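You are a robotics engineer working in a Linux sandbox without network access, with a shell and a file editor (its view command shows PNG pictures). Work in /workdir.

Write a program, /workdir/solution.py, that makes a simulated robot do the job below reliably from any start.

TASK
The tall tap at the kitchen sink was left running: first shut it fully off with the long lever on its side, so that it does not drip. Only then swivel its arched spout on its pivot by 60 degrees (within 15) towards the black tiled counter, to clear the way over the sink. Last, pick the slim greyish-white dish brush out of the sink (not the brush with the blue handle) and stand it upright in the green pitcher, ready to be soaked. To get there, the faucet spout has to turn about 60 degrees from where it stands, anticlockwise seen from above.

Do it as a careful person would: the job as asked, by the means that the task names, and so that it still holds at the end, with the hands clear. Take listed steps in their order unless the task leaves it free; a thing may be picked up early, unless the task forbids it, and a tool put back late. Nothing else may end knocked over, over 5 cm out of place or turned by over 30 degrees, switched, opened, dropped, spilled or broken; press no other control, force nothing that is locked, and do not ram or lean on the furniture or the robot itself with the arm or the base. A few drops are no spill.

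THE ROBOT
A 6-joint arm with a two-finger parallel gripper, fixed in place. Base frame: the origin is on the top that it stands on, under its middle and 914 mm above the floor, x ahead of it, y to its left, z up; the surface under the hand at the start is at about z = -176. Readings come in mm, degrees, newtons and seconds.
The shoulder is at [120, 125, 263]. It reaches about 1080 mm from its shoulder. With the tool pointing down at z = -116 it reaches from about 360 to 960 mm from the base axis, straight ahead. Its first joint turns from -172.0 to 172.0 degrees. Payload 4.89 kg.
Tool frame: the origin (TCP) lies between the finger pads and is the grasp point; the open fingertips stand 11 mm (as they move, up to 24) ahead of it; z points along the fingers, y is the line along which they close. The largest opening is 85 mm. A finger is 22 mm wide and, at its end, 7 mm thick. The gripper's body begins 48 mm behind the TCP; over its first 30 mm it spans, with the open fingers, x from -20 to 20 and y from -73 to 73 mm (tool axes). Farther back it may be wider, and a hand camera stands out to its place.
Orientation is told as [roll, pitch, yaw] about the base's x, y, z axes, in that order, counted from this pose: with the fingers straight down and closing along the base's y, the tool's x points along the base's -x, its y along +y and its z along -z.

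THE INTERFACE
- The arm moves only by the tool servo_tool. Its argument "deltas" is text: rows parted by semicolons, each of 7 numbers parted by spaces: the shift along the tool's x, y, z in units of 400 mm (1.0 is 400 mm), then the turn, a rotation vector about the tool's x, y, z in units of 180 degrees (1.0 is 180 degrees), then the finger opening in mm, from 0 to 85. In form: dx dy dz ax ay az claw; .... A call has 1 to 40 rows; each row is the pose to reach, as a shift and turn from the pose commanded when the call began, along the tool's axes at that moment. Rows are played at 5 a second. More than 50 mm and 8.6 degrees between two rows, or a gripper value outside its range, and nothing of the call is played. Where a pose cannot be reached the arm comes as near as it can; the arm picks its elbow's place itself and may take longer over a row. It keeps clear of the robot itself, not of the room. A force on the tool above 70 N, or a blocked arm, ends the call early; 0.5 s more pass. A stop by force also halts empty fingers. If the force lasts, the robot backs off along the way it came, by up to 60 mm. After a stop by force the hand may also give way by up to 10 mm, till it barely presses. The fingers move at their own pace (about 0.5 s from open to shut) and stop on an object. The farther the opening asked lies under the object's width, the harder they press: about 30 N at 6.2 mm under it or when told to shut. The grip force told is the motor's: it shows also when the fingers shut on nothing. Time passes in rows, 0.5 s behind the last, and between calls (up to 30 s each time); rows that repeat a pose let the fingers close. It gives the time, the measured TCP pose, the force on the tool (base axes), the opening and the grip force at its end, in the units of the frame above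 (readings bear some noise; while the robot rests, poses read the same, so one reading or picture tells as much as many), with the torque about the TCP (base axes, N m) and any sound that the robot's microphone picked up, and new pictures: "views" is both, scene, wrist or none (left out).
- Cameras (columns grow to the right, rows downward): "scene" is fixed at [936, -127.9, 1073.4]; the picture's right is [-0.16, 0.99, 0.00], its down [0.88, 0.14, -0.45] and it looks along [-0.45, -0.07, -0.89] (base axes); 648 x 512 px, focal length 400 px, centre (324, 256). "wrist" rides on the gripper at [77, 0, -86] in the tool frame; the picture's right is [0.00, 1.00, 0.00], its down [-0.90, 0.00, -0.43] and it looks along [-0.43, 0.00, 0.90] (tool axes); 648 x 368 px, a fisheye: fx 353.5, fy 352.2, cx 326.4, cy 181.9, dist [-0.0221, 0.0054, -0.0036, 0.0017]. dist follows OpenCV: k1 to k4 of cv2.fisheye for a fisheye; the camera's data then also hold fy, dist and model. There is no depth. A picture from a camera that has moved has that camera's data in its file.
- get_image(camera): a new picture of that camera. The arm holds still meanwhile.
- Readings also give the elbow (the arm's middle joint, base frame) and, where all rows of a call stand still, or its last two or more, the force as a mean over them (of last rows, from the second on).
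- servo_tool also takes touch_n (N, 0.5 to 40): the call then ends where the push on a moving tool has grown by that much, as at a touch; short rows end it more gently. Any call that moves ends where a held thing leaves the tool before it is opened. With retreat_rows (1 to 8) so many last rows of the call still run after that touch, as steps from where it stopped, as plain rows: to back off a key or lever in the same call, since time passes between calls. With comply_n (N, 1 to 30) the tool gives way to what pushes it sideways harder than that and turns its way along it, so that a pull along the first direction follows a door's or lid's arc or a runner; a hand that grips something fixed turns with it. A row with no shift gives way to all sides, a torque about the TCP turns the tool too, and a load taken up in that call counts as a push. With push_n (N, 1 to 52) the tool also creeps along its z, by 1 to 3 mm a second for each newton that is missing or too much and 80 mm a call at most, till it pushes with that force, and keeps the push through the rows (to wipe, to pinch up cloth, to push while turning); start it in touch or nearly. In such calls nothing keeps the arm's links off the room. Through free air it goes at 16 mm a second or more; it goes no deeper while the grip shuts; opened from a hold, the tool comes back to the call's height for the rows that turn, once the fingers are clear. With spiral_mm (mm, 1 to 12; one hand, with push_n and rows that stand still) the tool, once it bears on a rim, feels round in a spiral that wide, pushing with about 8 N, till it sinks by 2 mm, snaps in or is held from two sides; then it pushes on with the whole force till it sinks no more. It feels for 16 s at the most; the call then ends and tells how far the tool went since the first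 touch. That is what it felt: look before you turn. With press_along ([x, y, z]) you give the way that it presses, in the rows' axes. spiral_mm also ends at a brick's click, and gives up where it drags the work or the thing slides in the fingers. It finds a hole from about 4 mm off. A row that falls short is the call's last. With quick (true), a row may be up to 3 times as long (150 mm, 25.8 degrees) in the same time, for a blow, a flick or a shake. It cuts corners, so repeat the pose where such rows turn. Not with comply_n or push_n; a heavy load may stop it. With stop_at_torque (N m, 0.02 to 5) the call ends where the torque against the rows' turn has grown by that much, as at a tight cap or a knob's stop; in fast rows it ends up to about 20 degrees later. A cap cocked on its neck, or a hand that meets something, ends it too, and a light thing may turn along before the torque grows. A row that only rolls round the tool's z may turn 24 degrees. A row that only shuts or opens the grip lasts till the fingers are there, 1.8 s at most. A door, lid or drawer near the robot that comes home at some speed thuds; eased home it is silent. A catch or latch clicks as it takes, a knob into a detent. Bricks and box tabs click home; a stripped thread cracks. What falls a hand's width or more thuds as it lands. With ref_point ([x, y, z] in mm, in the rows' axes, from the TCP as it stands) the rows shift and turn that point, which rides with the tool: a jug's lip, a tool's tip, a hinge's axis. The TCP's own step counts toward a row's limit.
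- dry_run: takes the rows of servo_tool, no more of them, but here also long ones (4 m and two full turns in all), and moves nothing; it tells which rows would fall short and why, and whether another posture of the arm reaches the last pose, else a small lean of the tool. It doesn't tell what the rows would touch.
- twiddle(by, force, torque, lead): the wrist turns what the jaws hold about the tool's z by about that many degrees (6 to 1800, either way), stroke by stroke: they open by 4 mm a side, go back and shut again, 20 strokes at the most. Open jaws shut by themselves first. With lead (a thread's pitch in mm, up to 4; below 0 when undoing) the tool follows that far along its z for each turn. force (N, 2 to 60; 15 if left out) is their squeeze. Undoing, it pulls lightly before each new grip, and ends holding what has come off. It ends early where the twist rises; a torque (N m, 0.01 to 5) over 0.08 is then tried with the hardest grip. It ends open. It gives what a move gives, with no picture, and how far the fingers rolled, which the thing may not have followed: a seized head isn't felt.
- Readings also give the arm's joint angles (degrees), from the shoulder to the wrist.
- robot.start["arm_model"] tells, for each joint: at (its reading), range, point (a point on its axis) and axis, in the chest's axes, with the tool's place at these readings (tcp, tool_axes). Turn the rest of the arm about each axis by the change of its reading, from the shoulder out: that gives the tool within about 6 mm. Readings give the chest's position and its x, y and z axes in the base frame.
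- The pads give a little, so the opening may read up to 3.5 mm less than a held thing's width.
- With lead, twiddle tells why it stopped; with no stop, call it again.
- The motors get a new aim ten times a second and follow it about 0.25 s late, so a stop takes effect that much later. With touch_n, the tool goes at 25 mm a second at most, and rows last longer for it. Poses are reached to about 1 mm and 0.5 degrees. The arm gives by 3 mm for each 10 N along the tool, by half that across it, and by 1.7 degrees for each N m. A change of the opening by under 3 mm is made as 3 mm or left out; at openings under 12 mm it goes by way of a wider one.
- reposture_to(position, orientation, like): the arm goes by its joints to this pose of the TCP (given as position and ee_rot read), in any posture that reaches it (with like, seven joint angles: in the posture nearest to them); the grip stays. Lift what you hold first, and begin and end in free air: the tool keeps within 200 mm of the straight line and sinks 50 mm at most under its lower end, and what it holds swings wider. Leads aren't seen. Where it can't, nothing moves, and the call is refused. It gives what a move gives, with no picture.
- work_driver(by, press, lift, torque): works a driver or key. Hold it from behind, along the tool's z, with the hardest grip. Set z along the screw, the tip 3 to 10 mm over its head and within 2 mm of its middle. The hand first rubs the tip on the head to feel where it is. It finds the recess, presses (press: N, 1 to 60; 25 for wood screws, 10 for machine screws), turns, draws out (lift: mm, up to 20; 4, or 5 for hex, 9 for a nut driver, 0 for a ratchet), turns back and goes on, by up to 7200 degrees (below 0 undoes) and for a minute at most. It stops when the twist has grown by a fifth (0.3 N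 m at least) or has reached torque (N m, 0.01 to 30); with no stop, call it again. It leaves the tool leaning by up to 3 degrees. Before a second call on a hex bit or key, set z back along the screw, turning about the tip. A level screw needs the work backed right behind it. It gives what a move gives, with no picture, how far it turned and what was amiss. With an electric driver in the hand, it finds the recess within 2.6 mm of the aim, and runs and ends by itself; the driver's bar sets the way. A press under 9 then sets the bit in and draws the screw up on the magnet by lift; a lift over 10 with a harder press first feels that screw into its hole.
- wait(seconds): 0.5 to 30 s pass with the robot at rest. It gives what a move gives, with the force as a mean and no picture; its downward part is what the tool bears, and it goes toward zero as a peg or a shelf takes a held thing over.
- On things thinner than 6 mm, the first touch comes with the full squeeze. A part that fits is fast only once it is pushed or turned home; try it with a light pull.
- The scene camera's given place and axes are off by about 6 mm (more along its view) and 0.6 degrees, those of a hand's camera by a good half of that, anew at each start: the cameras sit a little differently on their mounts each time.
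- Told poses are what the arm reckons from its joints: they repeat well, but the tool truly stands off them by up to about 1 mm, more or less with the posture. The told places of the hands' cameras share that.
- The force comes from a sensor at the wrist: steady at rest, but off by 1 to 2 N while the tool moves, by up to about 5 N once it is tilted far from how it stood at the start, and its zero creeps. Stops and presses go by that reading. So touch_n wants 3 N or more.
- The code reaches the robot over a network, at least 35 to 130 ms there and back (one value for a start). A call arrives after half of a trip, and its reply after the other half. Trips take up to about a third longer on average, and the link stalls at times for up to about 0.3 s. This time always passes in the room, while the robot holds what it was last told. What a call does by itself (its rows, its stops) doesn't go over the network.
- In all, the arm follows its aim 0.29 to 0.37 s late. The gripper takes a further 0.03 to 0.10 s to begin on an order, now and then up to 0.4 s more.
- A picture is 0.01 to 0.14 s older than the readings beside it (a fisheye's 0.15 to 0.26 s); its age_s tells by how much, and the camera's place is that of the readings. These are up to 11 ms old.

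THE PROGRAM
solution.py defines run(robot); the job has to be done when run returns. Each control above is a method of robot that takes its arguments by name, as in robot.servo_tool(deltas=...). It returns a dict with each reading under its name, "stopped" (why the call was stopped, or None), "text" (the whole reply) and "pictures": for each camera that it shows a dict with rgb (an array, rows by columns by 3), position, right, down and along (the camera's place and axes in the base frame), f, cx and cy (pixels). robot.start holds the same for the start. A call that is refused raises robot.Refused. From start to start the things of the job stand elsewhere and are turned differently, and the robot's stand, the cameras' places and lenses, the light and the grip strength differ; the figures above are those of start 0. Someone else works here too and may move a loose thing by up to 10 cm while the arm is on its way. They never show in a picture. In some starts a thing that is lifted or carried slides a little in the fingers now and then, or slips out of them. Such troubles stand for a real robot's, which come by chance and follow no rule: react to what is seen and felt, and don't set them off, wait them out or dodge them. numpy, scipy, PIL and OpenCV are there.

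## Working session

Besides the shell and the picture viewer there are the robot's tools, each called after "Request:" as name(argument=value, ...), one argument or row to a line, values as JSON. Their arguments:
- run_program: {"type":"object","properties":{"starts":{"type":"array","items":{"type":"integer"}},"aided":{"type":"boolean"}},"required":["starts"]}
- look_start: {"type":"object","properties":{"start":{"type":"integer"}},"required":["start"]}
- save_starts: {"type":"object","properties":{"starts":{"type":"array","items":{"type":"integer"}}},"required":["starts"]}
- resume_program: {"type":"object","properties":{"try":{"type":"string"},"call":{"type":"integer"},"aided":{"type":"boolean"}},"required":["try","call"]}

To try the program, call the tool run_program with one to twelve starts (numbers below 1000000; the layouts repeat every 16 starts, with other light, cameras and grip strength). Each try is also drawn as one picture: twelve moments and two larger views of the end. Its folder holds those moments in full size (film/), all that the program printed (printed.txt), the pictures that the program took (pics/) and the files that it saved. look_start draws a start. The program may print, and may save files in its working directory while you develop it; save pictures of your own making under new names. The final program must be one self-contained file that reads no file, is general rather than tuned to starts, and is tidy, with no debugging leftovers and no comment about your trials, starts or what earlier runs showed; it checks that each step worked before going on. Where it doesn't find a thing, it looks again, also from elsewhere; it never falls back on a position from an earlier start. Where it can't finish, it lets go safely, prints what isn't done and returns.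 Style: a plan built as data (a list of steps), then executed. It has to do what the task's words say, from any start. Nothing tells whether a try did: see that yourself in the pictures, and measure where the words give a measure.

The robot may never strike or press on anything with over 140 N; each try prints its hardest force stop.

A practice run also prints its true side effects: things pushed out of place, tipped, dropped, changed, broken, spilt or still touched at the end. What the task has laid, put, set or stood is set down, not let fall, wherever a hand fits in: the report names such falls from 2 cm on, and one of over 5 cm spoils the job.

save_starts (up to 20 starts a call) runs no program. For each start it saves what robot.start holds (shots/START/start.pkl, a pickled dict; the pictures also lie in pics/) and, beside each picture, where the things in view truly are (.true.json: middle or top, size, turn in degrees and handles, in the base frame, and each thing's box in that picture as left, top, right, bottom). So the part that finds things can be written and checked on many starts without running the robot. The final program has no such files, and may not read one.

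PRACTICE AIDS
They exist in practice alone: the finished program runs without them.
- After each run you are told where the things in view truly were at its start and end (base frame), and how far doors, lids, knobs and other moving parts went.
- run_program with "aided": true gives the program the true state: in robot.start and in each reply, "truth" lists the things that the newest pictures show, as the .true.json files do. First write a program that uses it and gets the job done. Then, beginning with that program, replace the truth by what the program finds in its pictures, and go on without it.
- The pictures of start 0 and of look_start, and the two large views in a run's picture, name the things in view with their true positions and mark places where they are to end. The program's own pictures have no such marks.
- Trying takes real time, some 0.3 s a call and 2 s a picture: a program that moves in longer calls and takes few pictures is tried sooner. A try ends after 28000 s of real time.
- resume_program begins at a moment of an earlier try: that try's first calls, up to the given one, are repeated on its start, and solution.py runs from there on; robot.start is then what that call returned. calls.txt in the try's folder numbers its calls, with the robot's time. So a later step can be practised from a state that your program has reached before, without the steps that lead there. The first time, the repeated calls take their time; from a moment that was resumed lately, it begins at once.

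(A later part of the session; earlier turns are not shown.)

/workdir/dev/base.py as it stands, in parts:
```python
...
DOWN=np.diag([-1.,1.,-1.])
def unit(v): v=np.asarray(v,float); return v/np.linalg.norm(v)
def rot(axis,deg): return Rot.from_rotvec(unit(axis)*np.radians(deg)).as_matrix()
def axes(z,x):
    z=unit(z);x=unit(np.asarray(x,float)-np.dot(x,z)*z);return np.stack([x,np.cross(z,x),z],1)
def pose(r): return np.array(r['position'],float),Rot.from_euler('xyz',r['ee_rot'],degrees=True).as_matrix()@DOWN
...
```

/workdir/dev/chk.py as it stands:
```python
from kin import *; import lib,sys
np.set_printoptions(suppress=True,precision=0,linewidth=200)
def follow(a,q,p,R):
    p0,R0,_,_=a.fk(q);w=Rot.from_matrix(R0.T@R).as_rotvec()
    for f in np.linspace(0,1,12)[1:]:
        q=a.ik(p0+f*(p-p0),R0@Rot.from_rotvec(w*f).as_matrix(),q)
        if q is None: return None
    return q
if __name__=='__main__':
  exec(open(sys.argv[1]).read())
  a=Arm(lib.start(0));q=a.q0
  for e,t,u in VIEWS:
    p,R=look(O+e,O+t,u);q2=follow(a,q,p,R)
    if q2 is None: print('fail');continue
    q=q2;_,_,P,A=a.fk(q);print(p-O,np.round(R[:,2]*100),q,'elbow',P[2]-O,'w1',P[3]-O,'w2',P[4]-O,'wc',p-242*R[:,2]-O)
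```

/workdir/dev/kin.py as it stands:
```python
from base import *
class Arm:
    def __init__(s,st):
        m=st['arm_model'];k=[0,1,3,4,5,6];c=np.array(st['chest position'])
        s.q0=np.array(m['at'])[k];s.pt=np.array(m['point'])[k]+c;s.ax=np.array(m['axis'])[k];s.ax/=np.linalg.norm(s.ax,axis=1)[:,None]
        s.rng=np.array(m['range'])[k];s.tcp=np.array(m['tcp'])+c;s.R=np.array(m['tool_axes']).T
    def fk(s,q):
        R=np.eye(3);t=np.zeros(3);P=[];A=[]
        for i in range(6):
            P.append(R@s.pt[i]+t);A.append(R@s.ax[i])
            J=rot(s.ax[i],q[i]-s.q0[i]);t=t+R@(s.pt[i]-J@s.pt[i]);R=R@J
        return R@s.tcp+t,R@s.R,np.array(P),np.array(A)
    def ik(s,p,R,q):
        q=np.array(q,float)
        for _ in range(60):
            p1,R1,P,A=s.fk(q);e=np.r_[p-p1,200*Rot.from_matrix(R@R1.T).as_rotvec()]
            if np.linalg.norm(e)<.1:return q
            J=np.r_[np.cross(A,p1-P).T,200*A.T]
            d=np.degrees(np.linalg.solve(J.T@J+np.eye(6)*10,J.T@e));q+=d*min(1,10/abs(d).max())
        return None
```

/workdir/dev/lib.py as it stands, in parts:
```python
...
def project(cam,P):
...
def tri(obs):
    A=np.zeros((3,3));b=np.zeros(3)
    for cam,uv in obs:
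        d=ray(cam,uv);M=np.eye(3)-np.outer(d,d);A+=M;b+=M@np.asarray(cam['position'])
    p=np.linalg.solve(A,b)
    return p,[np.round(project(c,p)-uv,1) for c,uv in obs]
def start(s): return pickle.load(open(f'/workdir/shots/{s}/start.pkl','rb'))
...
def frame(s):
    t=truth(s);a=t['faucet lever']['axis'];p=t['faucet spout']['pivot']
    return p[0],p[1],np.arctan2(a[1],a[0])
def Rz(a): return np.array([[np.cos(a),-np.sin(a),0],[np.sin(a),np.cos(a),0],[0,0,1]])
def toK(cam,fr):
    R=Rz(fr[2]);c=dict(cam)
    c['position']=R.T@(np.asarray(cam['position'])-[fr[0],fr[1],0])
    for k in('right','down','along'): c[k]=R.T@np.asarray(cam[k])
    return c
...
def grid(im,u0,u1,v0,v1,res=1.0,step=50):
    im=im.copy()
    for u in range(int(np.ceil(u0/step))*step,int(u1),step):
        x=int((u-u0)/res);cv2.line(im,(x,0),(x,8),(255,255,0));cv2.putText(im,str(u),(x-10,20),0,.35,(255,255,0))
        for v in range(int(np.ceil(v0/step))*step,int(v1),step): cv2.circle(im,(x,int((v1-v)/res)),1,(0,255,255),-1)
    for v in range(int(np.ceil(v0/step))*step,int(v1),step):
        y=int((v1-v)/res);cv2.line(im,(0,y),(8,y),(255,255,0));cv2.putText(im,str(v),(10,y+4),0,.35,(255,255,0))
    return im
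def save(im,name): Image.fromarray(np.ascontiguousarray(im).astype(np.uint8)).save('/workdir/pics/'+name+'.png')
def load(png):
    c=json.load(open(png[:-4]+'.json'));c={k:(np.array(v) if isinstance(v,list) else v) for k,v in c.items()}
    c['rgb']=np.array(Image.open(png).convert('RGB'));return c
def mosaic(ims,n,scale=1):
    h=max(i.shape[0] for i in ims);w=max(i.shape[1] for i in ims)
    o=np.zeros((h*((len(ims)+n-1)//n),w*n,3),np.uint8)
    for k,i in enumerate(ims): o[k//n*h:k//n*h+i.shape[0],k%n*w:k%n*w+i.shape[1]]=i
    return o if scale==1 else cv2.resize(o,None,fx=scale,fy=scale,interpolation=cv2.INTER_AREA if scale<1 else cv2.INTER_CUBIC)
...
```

View /workdir/pics/a.png

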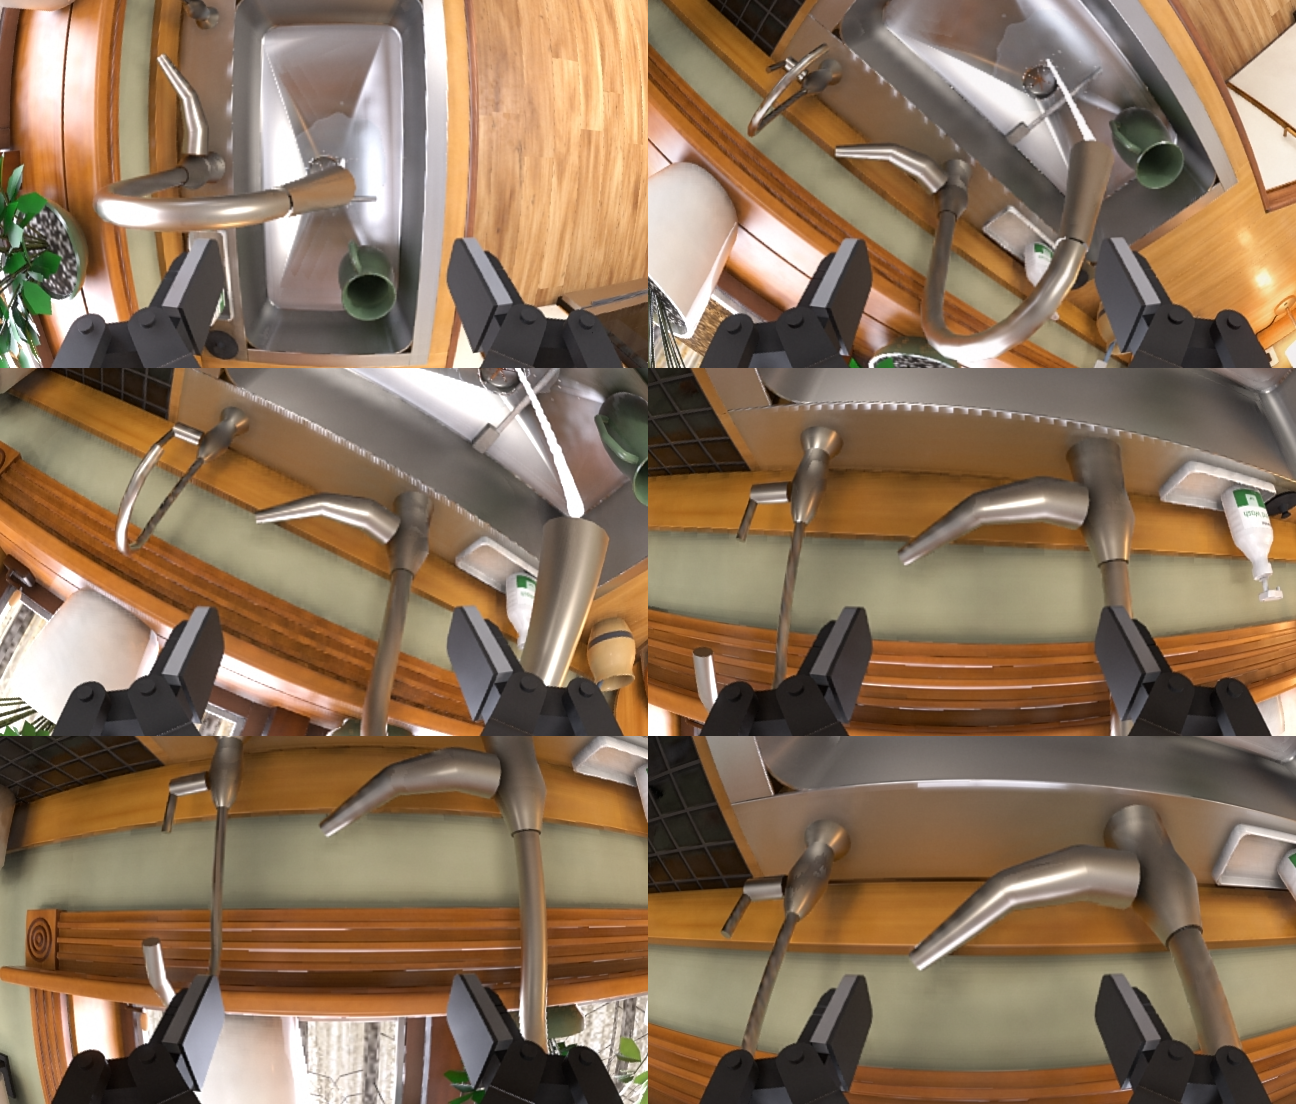

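View /workdir/pics/b.png

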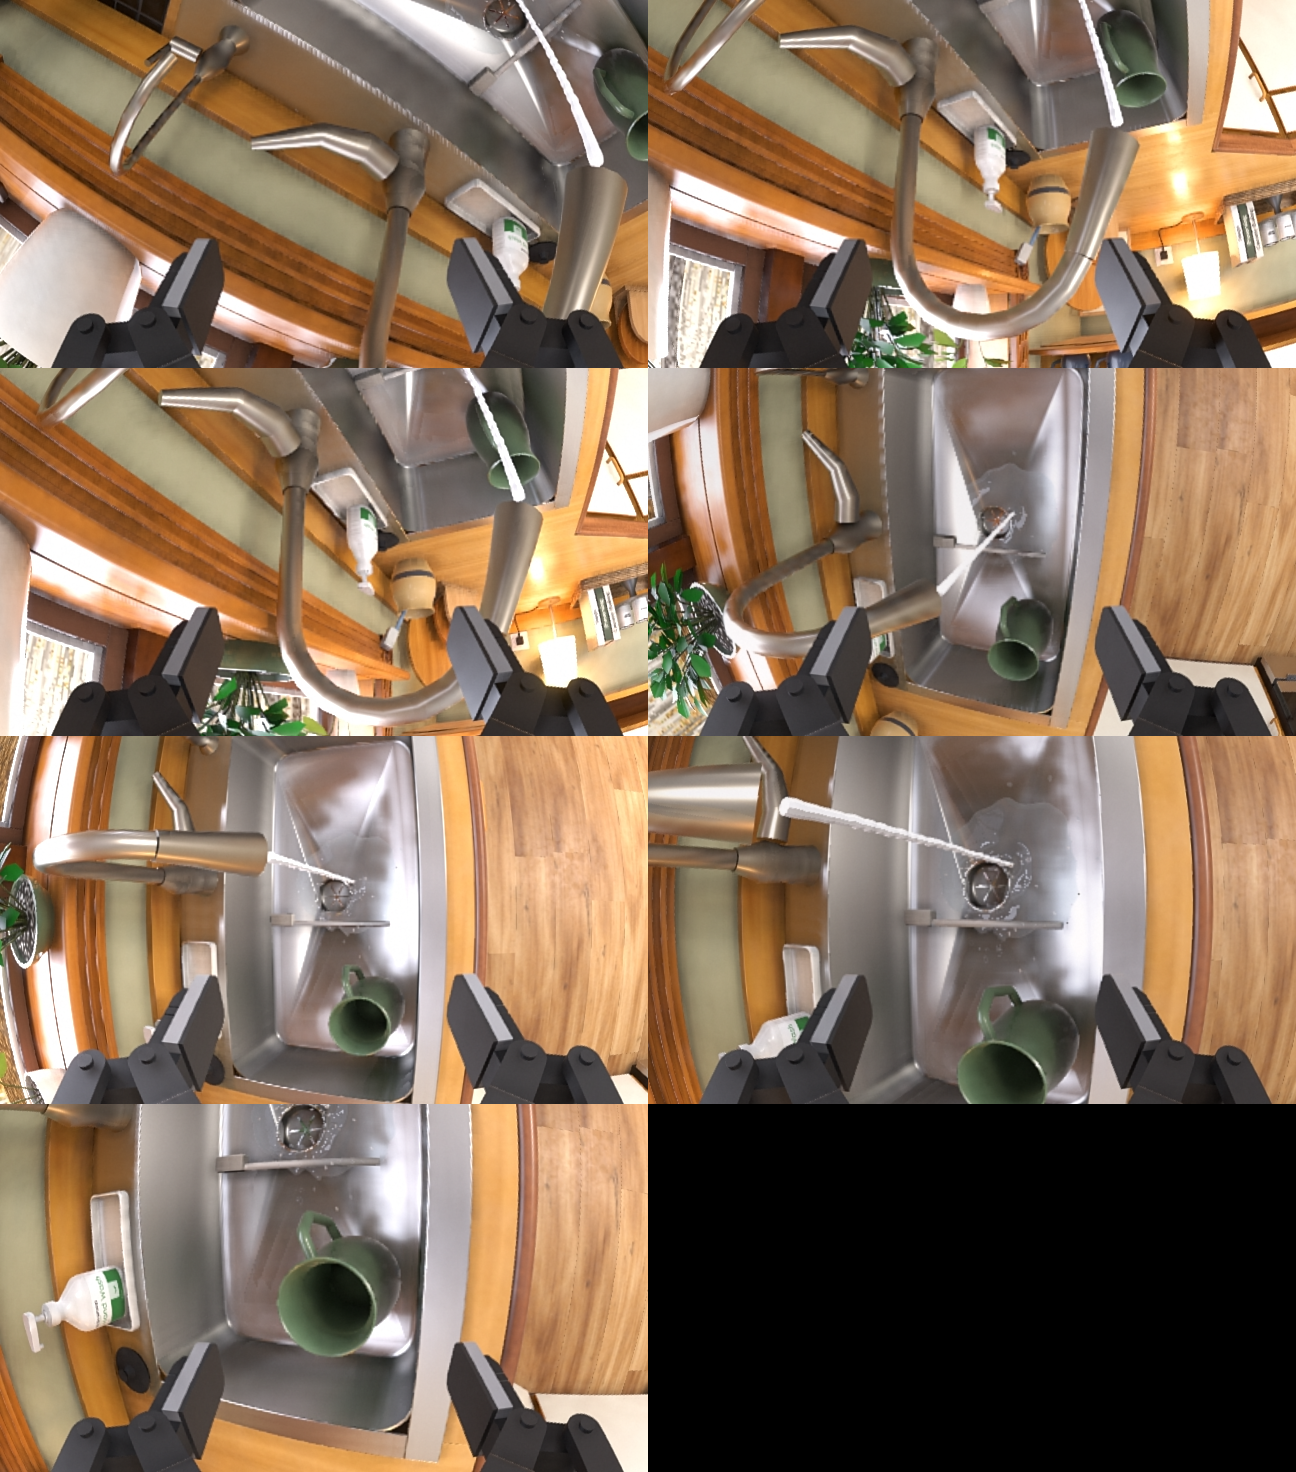

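```bash
cd /workdir/dev; cat > t1.py <<'E'
from lib import *
np.set_printoptions(suppress=True,precision=1,linewidth=200)
fr=(610,-390,0)
C={i:toK(load(f'../runs/004_start0/pics/{i:03d}_wrist.png'),fr) for i in range(14)}
def T(name,**o):
    p,e=tri([(C[int(k[1:])],np.array(v,float)) for k,v in o.items()]);print(name,p,*e)
T('levertip',p1=(162,59),p2=(188,150),p3=(257,150),p4=(257,189),p6=(267,227),p7=(252,145),p8=(132,40),p9=(160,30))
T('knee2',p3=(318,134),p4=(326,135),p6=(347,156),p7=(313,134))
T('knee1',p3=(362,143),p4=(384,129),p6=(424,135),p7=(356,142))
T('leverroot',p3=(395,160),p4=(437,139),p6=(488,141),p7=(390,163))
T('tapcollar',p3=(403,202),p4=(467,193),p6=(535,199),p7=(399,208),p8=(263,117),p9=(294,118))
T('outlet',p2=(441,141),p3=(576,150),p7=(597,168),p8=(468,130),p9=(518,134),p11=(267,121))
T('headring',p2=(426,242),p8=(433,258),p11=(158,114),p1=(288,201))
T('smallbase',p3=(234,52),p4=(175,72),p6=(180,105),p7=(234,38))
T('smalltip',p3=(170,64),p4=(55,285),p5=(151,207),p7=(166,54))
T('smalllever',p4=(95,170),p6=(80,196),p5=(166,94))
T('drain',p2=(392,79),p11=(336,159),p12=(341,150),p13=(305,24),p10=(349,153))
T('brushtail',p11=(389,188),p12=(415,190),p13=(380,57),p2=(452,68))
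T('brushhead',p11=(272,183),p12=(257,180),p13=(218,60),p2=(360,139))
T('rim',p11=(359,286),p13=(327,202),p1=(367,296),p2=(511,165),p10=(364,291))
T('soap',p4=(623,226),p13=(33,225),p8=(345,207))
E
python3 t1.py; python3 -c "
from lib import *
f=lambda i,c:load(f'../runs/004_start0/pics/{i:03d}_{c}.png')['rgb']
a=cv2.resize(f(13,'wrist')[20:90,200:400],None,fx=6,fy=6,interpolation=cv2.INTER_CUBIC)
b=cv2.resize(f(12,'wrist')[150:220,240:440],None,fx=6,fy=6,interpolation=cv2.INTER_CUBIC)
save(np.vstack([a,b,mosaic([f(4,'scene'),f(9,'scene')],2)[:,:1200]]),'a')"
```

```text
levertip [-194.7  -38.3  124.7] [-2.8 -2.5] [0.3 0.3] [ 0.2 -1. ] [-1.2  0.8] [ 1.7 -3.6] [ 0.7 -0.8] [0.6 1.6] [ 2.6 -0.2]
knee2 [-132.3  -21.5   69.8] [-1.3  0.7] [-2.9 -0. ] [ 3.7 -0.6] [ 1.2 -0.5]
knee1 [-79.3   7.6  74. ] [-2.5 -0.4] [-0.5 -0.8] [-1.6 -2. ] [2.7 2.8]
leverroot [-32.2  19.2  86.5] [-2.3  1. ] [-1.2 -0.5] [-0.5 -6. ] [1.5 2.9]
tapcollar [ -2.4   7.2 133.6] [-1.4  1.4] [-2.4 -1.2] [ 0.9 -4.9] [-0.2  1.6] [ 0.1 -1.3] [1.2 2.3]
outlet [ -0.5 255.3 222.2] [2.7 5.4] [ 2.1 -2.3] [ 1.3 -2.4] [ 0.  -4.3] [ 0.9 -1.7] [-5.  -2.3]
headring [  1.4 208.  338.1] [3.3 0.1] [ 3.5 -5.4] [-2.7 -4.9] [-5.   3.3]
smallbase [-295.8  -11.2    4.1] [0.3 0.3] [-1.4 -1.4] [-0.5 -2.9] [-0.8  3. ]
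smalltip [-271.5  146.4  240.1] [-7.4  9.5] [-6.3 -0.7] [-2.7 -3.2] [12.  -3.5]
smalllever [-358.2  -11.3  123.9] [-1.8  0.1] [-1.7  1.2] [ 2.9 -1.7]
drain [  30.3  214.9 -196.9] [ 0.5 -0.9] [-0.   0.9] [ 1.7 -1. ] [-0.1 -0.3] [-2.   0.3]
brushtail [  91.6  336.4 -178.9] [-0.   0.1] [-0.9 -0.5] [-0.8  1. ] [ 0.6 -1.1]
brushhead [  82.4   69.6 -165. ] [-0.8  0.2] [1.2 0.1] [-0.7 -0.3] [ 0.3 -0.3]
rim [255.4 313.1   1. ] [-0.5  2.9] [-2.7 -0.9] [ 0.8 -1. ] [ 0.2 -2. ] [-0.6  0.1]
soap [277.4  -6.9 165.8] [ 0.9 -0.9] [-3.8  1.6] [-0.2 -2.4]
```

View /workdir/pics/a.png

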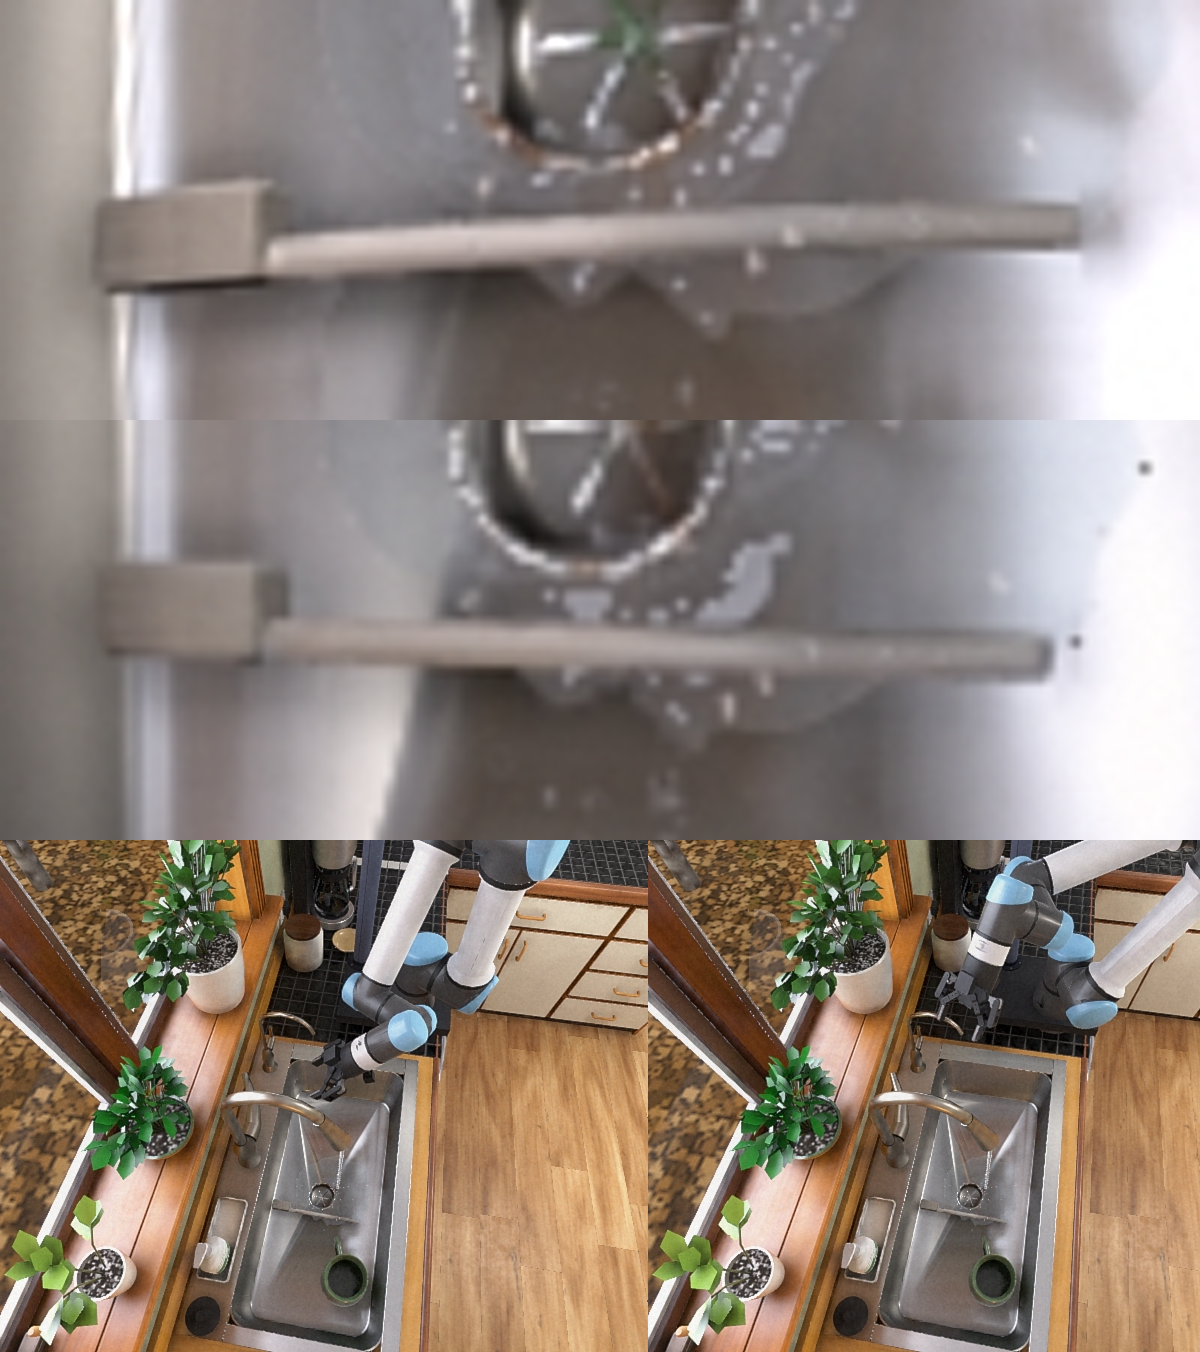

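```bash
cd /workdir/dev; cat >> lib.py <<'E'
def plane(cam,o,a,b,B,res=1.0,step=50):
    u0,u1,v0,v1=B
    U,V=np.meshgrid(np.arange(u0,u1,res),np.arange(v1,v0,-res))
    uv=project(cam,np.asarray(o,float)+U[...,None]*np.asarray(a,float)+V[...,None]*np.asarray(b,float)).astype(np.float32)
    im=cv2.remap(cam['rgb'],uv[...,0],uv[...,1],cv2.INTER_CUBIC)
    return grid(im,*B,res,step) if step else im
E
python3 -c "
from lib import *
fr=(610,-390,0)
C={i:toK(load(f'../runs/004_start0/pics/{i:03d}_wrist.png'),fr) for i in range(14)}
s=.7071
a=mosaic([plane(C[i],(0,0,75),(1,0,0),(0,-s,s),(-220,40,-40,90),.4,20) for i in (4,6,3,7)],2)
b=mosaic([plane(C[i],(0,0,0),(0,1,0),(0,0,1),(-80,310,-20,460),.9,50) for i in (8,9,2)],3)
save(mosaic([a,b],1),'a')"
```

```text
(no output)
```

View /workdir/pics/a.png

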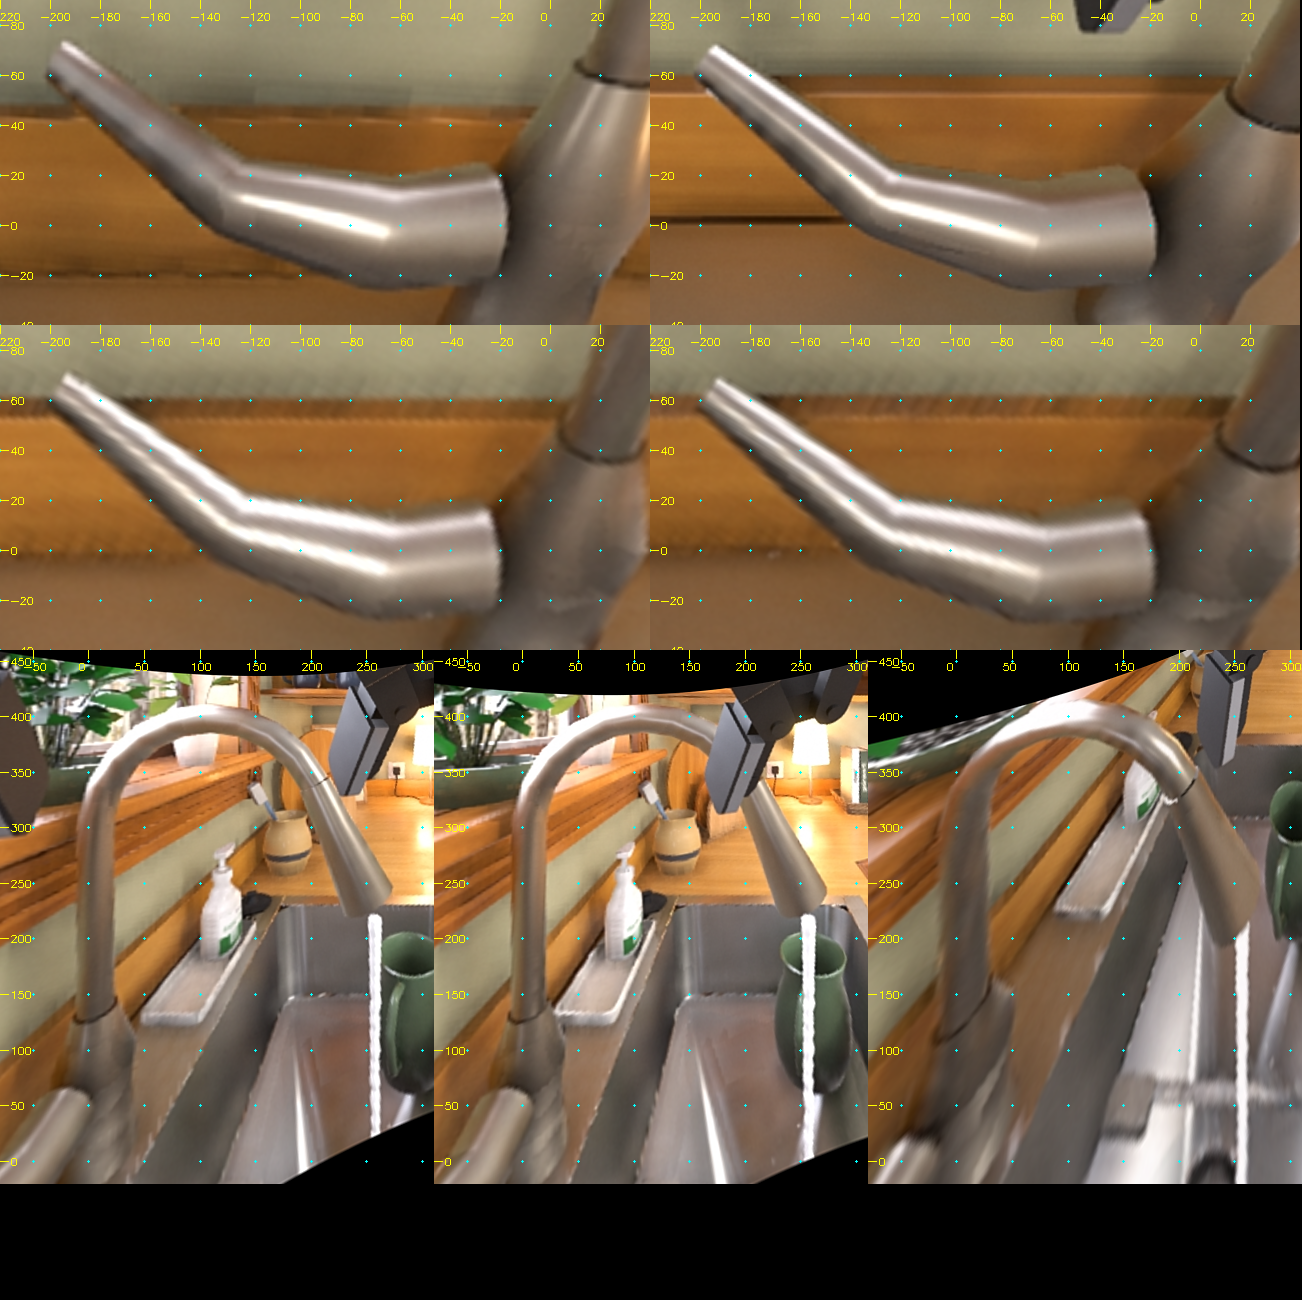

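```bash
cd /workdir/dev; python3 -c "
from lib import *
import sys; sys.path.insert(0,'.')
from base import pose
fr=(610,-390,0)
C={i:toK(load(f'../runs/004_start0/pics/{i:03d}_wrist.png'),fr) for i in range(14)}
b=[plane(C[i],(-296,0,0),(0,1,0),(0,0,1),(-100,200,-20,400),1.0,50) for i in (3,7)]
b+=[plane(toK(start(s)['pictures']['scene'],frame(s)),(-296,0,0),(0,1,0),(0,0,1),(-100,200,-20,400),1.0,50) for s in (0,23)]
c=[]
for s in (13,10,7,1):
    d=start(s);p,R=pose(d)
    c.append(plane(d['pictures']['scene'],p,R[:,0],-R[:,2],(-120,150,-40,260),.9,20))
save(mosaic([mosaic(b,4),mosaic(c,4)],1),'a')
"
```

```text
(no output)
```

View /workdir/pics/a.png

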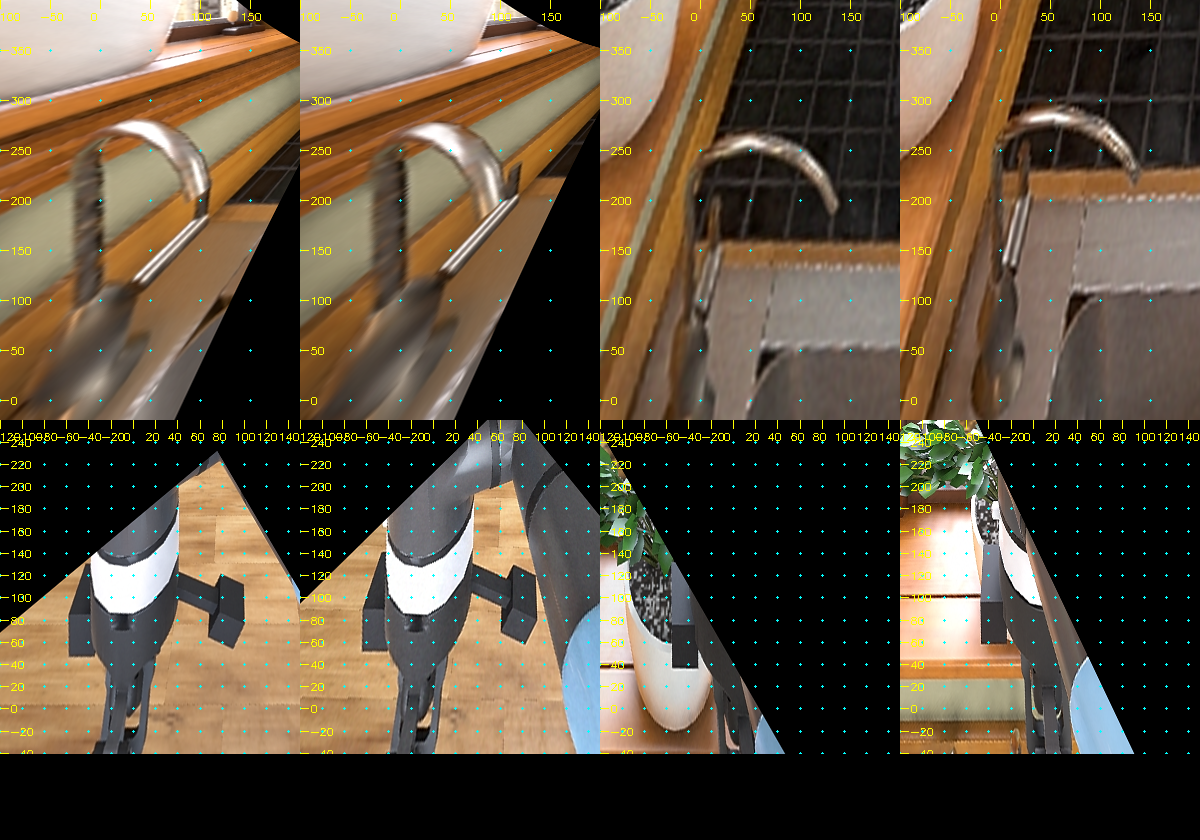

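```bash
cd /workdir/dev; cat > t2.py <<'E'
from lib import *
np.set_printoptions(suppress=True,precision=1,linewidth=200)
def T(name,K=False,**o):
    p,e=tri([((toK(start(int(k[1:]))['pictures']['scene'],frame(int(k[1:]))) if K else start(int(k[1:]))['pictures']['scene']),np.array(v,float)) for k,v in o.items()]);print(name,p,*e)
T('polefoot',s0=(361,121),s9=(420,121),s12=(321,92),s14=(580,145),s8=(54,341),s5=(573,455),s6=(429,170))
T('smalltip',True,s0=(316,196),s1=(449,437),s2=(282,194),s3=(403,188),s7=(432,413),s9=(347,194),s13=(232,375),s5=(470,345),s8=(250,314))
E
python3 t2.py; cat > t3.py <<'E'
from lib import *
def draw(im,c,P,col=(0,255,255)):
    P=np.array(P,float);Q=np.concatenate([np.linspace(a,b,12) for a,b in zip(P,P[1:])])
    ok=((Q-c['position'])@c['along'])>30
    uv=project(c,Q[ok])
    if len(uv)>1: cv2.polylines(im,[np.int32(uv*16)],False,col,1,cv2.LINE_AA,4)
if __name__=='__main__':
    fr=(610,-390,0)
    cs=[toK(load(f'../runs/004_start0/pics/{i:03d}_wrist.png'),fr) for i in (3,5)]+[toK(start(s)['pictures'][c],frame(s)) for s,c in ((2,'wrist'),(1,'wrist'),(14,'scene'),(6,'scene'))]
    ims=[]
    for c in cs:
        im=c['rgb'].copy()
        draw(im,c,[(-296,-10,0),(-296,-10,230),(-293,10,280),(-285,60,305),(-277,110,290),(-272,140,245)])
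        for v,z in((-66,5),(-66,75),(-85,200),(-65,205),(-25,290),(-25,310)): draw(im,c,[(-600,v,z),(-200,v,z),(200,v,z),(500,v,z)],(255,0,255))
        Rb=Rz(0)
        ims.append(im)
    save(np.vstack([mosaic(ims[:4],2),mosaic(ims[4:],2)]),'a')
E
python3 t3.py
```

```text
polefoot [ -74.3 -162.1  101.3] [ 1.3 -3. ] [-0.5  0.4] [3.6 0.1] [-3.7 -3.8] [ 4.3 -5.8] [ 2.3 -1.1] [-3.7  1.6]
smalltip [-287.4  142.5  227.5] [-0.  -7.5] [-8.9  2.4] [-2.   2.1] [-2.5  8.2] [6.5 5.8] [ 0.1 -0.2] [-4.5 -2.5] [-1.6 -3.5] [3.4 3.1]
```

View /workdir/pics/a.png

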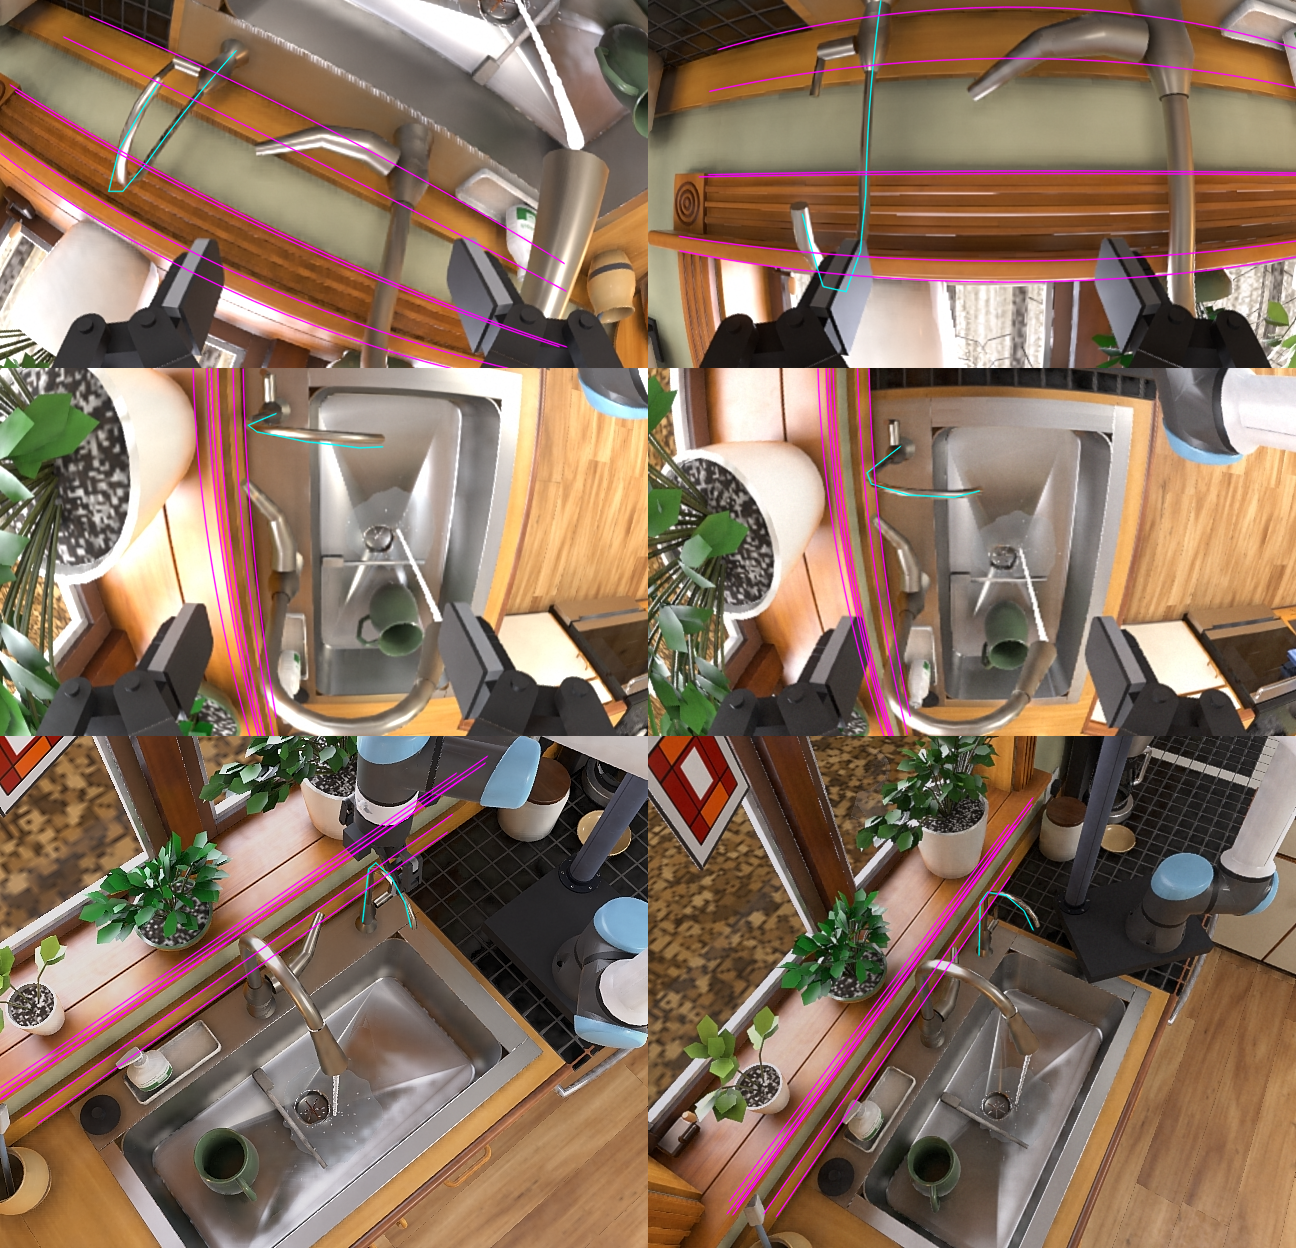

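```bash
cd /workdir/dev; cat > clear.py <<'E'
from kin import *
def chain(pts,rad,step=25):
    pts=np.array(pts,float);rad=np.broadcast_to(np.asarray(rad,float),len(pts));o=[]
    for a,b,r,s in zip(pts,pts[1:],rad,rad[1:]):
        n=int(np.ceil(np.linalg.norm(b-a)/step))+1
        o.append(np.c_[np.linspace(a,b,n),np.linspace(r,s,n)])
    return np.vstack(o)
def hand_balls(opening):
    h=opening/2
    o=[chain([(0,0,-262),(0,0,-100)],41),chain([(40,0,-120),(83,0,-103)],[12,25]),chain([(-46,0,-110),(-46,0,-78)],18)]
    for s in(-1,1):
        o.append(chain([(0,s*20,-80),(0,s*(22+h*.75),-50),(0,s*(h+10),-15)],[22,20,13],12))
    return np.vstack(o)
def arm_balls(a,q,opening):
    p,R,P,A=a.fk(q);l=A[1];wc=p-242*R[:,2];b=(wc-P[4])/100
    H=hand_balls(opening);H=np.c_[p+H[:,:3]@R.T,H[:,3]]
    parts={'upper':chain([P[1],P[2]+131*l],55),'elbow':chain([P[2]+140*l,P[2]],60),'fore':chain([P[2],P[3]],42),'w1':chain([P[3]-20*l,P[3]+120*l],42),'w2':chain([P[4]-10*b,wc+10*b],42),'hand':H}
    return parts
ARCH=[(0,0,5),(0,0,295)]+[(0,105-105*np.cos(t),295+105*np.sin(t)) for t in np.radians(np.arange(20,156,15))]+[(0,247,232)]
def spout(ang):
    b=chain(ARCH,[28]+[14]*(len(ARCH)-2)+[25],12);b[:,:3]=b[:,:3]@rot((0,0,1),ang).T;return b
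SMALL=chain([(-296,-10,0),(-296,-10,235),(-293,15,282),(-289,60,296),(-284,110,280),(-280,145,232)],10,12)
SOAP=chain([(265,-10,5),(270,-10,150)],40)
def boxd(P,lo,hi):
    d=np.maximum(np.array(lo)-P,P-np.array(hi));return np.linalg.norm(np.maximum(d,0),axis=1)+np.minimum(d.max(1),0)
BIG=2000
BOX={'front':((-BIG,405,-BIG),(BIG,505,5)),'back':((-BIG,-BIG,-BIG),(BIG,58,5)),'near':((-BIG,-BIG,-BIG),(-338,505,5)),'far':((395,-BIG,-BIG),(BIG,BIG,5)),
'wall':((-BIG,-BIG,-BIG),(BIG,-66,310)),'sill':((-BIG,-BIG,285),(BIG,-25,310)),'plants':((-BIG,-BIG,310),(BIG,0,700))}
def clearance(a,q,opening,fr,ang,extra={},skip=()):
    best=(1e9,)
    Rk=rot((0,0,1),np.degrees(fr[2]));O=np.array([fr[0],fr[1],0])
    pole=chain([(-74,-162,100),(-74,-162,1100)],22);pole[:,:3]=(pole[:,:3]-O)@Rk
    obs={'spout':spout(ang),'small':SMALL,'soap':SOAP,'pole':pole,**extra}
    for n,B in arm_balls(a,q,opening).items():
        P=(B[:,:3]-O)@Rk;r=B[:,3]
        for k,(lo,hi) in BOX.items(): best=min(best,(round((boxd(P,lo,hi)-r).min()),n,k))
        for k,S in obs.items():
            if (n,k) in skip: continue
            best=min(best,(round((np.linalg.norm(P[:,None]-S[None,:,:3],axis=2)-r[:,None]-S[None,:,3]).min()),n,k))
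    return best
def K2B(fr,p,R):
    Rk=rot((0,0,1),np.degrees(fr[2]));return Rk@p+[fr[0],fr[1],0],Rk@R
E
cat > t4.py <<'E'
from clear import *; import lib
from chk import follow
def lever_pose(theta,e,lean,u=-178,r=51,depth=8):
    X=rot((1,0,0),theta);g=np.array([0,0,75])+X@[u,0,r];d=X@unit([-70,0,55])
    z=np.array([np.sin(np.radians(lean)),-np.cos(np.radians(lean))*np.cos(np.radians(e)),-np.cos(np.radians(lean))*np.sin(np.radians(e))])
    R=axes(z,d);return g-depth*z,R
if __name__=='__main__':
  for s in (0,5,6):
    a=Arm(lib.start(s));fr=lib.frame(s)
    q0=follow(a,a.q0,*K2B(fr,np.array([-170,220,400.]),DOWN));print(s,q0)
    for th,es in((45,(70,60,50,40)),(-4,(60,50,40,30,20))):
      for e in es:
        o=[]
        for lean in(-20,0,20):
            q=follow(a,q0,*K2B(fr,*lever_pose(th,e,lean)))
            o.append((clearance(a,q,45,fr,0),int(q[4]),int(q[5])) if q is not None else None)
        print(th,e,*o)
E
python3 t4.py
```

```text
0 [-43. -13. 108.  95.  90. -43.]
45 70 ((-14, 'w1', 'plants'), 117, -81) ((-23, 'w1', 'small'), 100, -94) ((-34, 'w2', 'small'), 78, -109)
45 60 ((-30, 'w1', 'small'), 124, -82) ((-38, 'w1', 'small'), 106, -96) ((-38, 'w2', 'small'), 83, -110)
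45 50 ((-25, 'fore', 'small'), 131, -83) ((-40, 'w1', 'small'), 113, -97) ((-35, 'w2', 'small'), 87, -110)
45 40 ((-27, 'fore', 'small'), 139, -84) ((-19, 'w1', 'small'), 119, -99) ((-32, 'w2', 'small'), 92, -111)
-4 60 ((-16, 'w1', 'small'), 125, -57) ((-6, 'w1', 'small'), 107, -75) ((-12, 'hand', 'small'), 84, -93)
-4 50 ((-31, 'w1', 'small'), 132, -61) ((-8, 'w1', 'small'), 114, -81) ((-14, 'hand', 'small'), 89, -100)
-4 40 ((-29, 'w1', 'small'), 140, -65) ((-8, 'w1', 'small'), 121, -87) ((-15, 'hand', 'small'), 95, -106)
-4 30 ((-12, 'fore', 'small'), 148, -71) ((-6, 'fore', 'small'), 128, -95) ((-9, 'hand', 'small'), 100, -112)
-4 20 ((-2, 'fore', 'small'), 156, -80) ((-17, 'fore', 'small'), 134, -104) ((13, 'hand', 'small'), 104, -118)
5 [-90.  -8. 104.  96.  90. -45.]
45 70 ((-10, 'w1', 'plants'), 117, -82) ((-22, 'w1', 'small'), 100, -95) ((-34, 'w2', 'small'), 78, -109)
45 60 ((-31, 'w1', 'small'), 124, -83) ((-38, 'w1', 'small'), 106, -97) ((-38, 'w2', 'small'), 83, -110)
45 50 ((-27, 'fore', 'small'), 131, -85) ((-39, 'w1', 'small'), 112, -98) ((-35, 'w2', 'small'), 87, -110)
45 40 ((-28, 'fore', 'small'), 138, -87) ((-17, 'w1', 'small'), 118, -101) ((-32, 'w2', 'small'), 91, -111)
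-4 60 ((-17, 'w1', 'small'), 124, -60) ((-5, 'w1', 'small'), 107, -76) ((-12, 'hand', 'small'), 84, -93)
-4 50 ((-31, 'w1', 'small'), 132, -64) ((-7, 'w1', 'small'), 113, -82) ((-14, 'hand', 'small'), 89, -101)
-4 40 ((-32, 'w1', 'small'), 139, -69) ((-5, 'w1', 'small'), 120, -89) ((-15, 'hand', 'small'), 94, -107)
-4 30 ((-10, 'fore', 'small'), 147, -75) ((2, 'fore', 'small'), 126, -97) ((-9, 'hand', 'small'), 98, -113)
-4 20 ((0, 'fore', 'small'), 154, -85) ((-4, 'fore', 'small'), 132, -106) ((13, 'hand', 'small'), 102, -119)
6 [-90. -18. 112.  94.  90. -45.]
45 70 ((-10, 'w1', 'small'), 117, -84) ((-22, 'w1', 'small'), 99, -97) ((-34, 'w2', 'small'), 77, -112)
45 60 ((-31, 'w1', 'small'), 124, -84) ((-36, 'w1', 'small'), 105, -98) ((-37, 'w2', 'small'), 80, -113)
45 50 ((-25, 'fore', 'small'), 131, -85) ((-38, 'w1', 'small'), 111, -100) ((-34, 'w2', 'small'), 84, -113)
45 40 ((-25, 'fore', 'small'), 138, -87) ((-16, 'w1', 'small'), 117, -102) ((-31, 'w2', 'small'), 89, -113)
-4 60 ((-17, 'w1', 'small'), 124, -60) ((-3, 'w1', 'small'), 106, -77) ((-12, 'hand', 'small'), 82, -96)
-4 50 ((-31, 'w1', 'small'), 132, -64) ((-6, 'w1', 'small'), 113, -83) ((-14, 'hand', 'small'), 86, -103)
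-4 40 ((-31, 'w1', 'small'), 139, -68) ((-4, 'w1', 'small'), 120, -90) ((-15, 'hand', 'small'), 91, -109)
-4 30 ((-9, 'fore', 'small'), 147, -74) ((-6, 'fore', 'small'), 126, -97) ((-9, 'hand', 'small'), 96, -115)
-4 20 ((1, 'fore', 'small'), 155, -83) ((-23, 'fore', 'small'), 132, -106) ((13, 'hand', 'small'), 99, -120)
```

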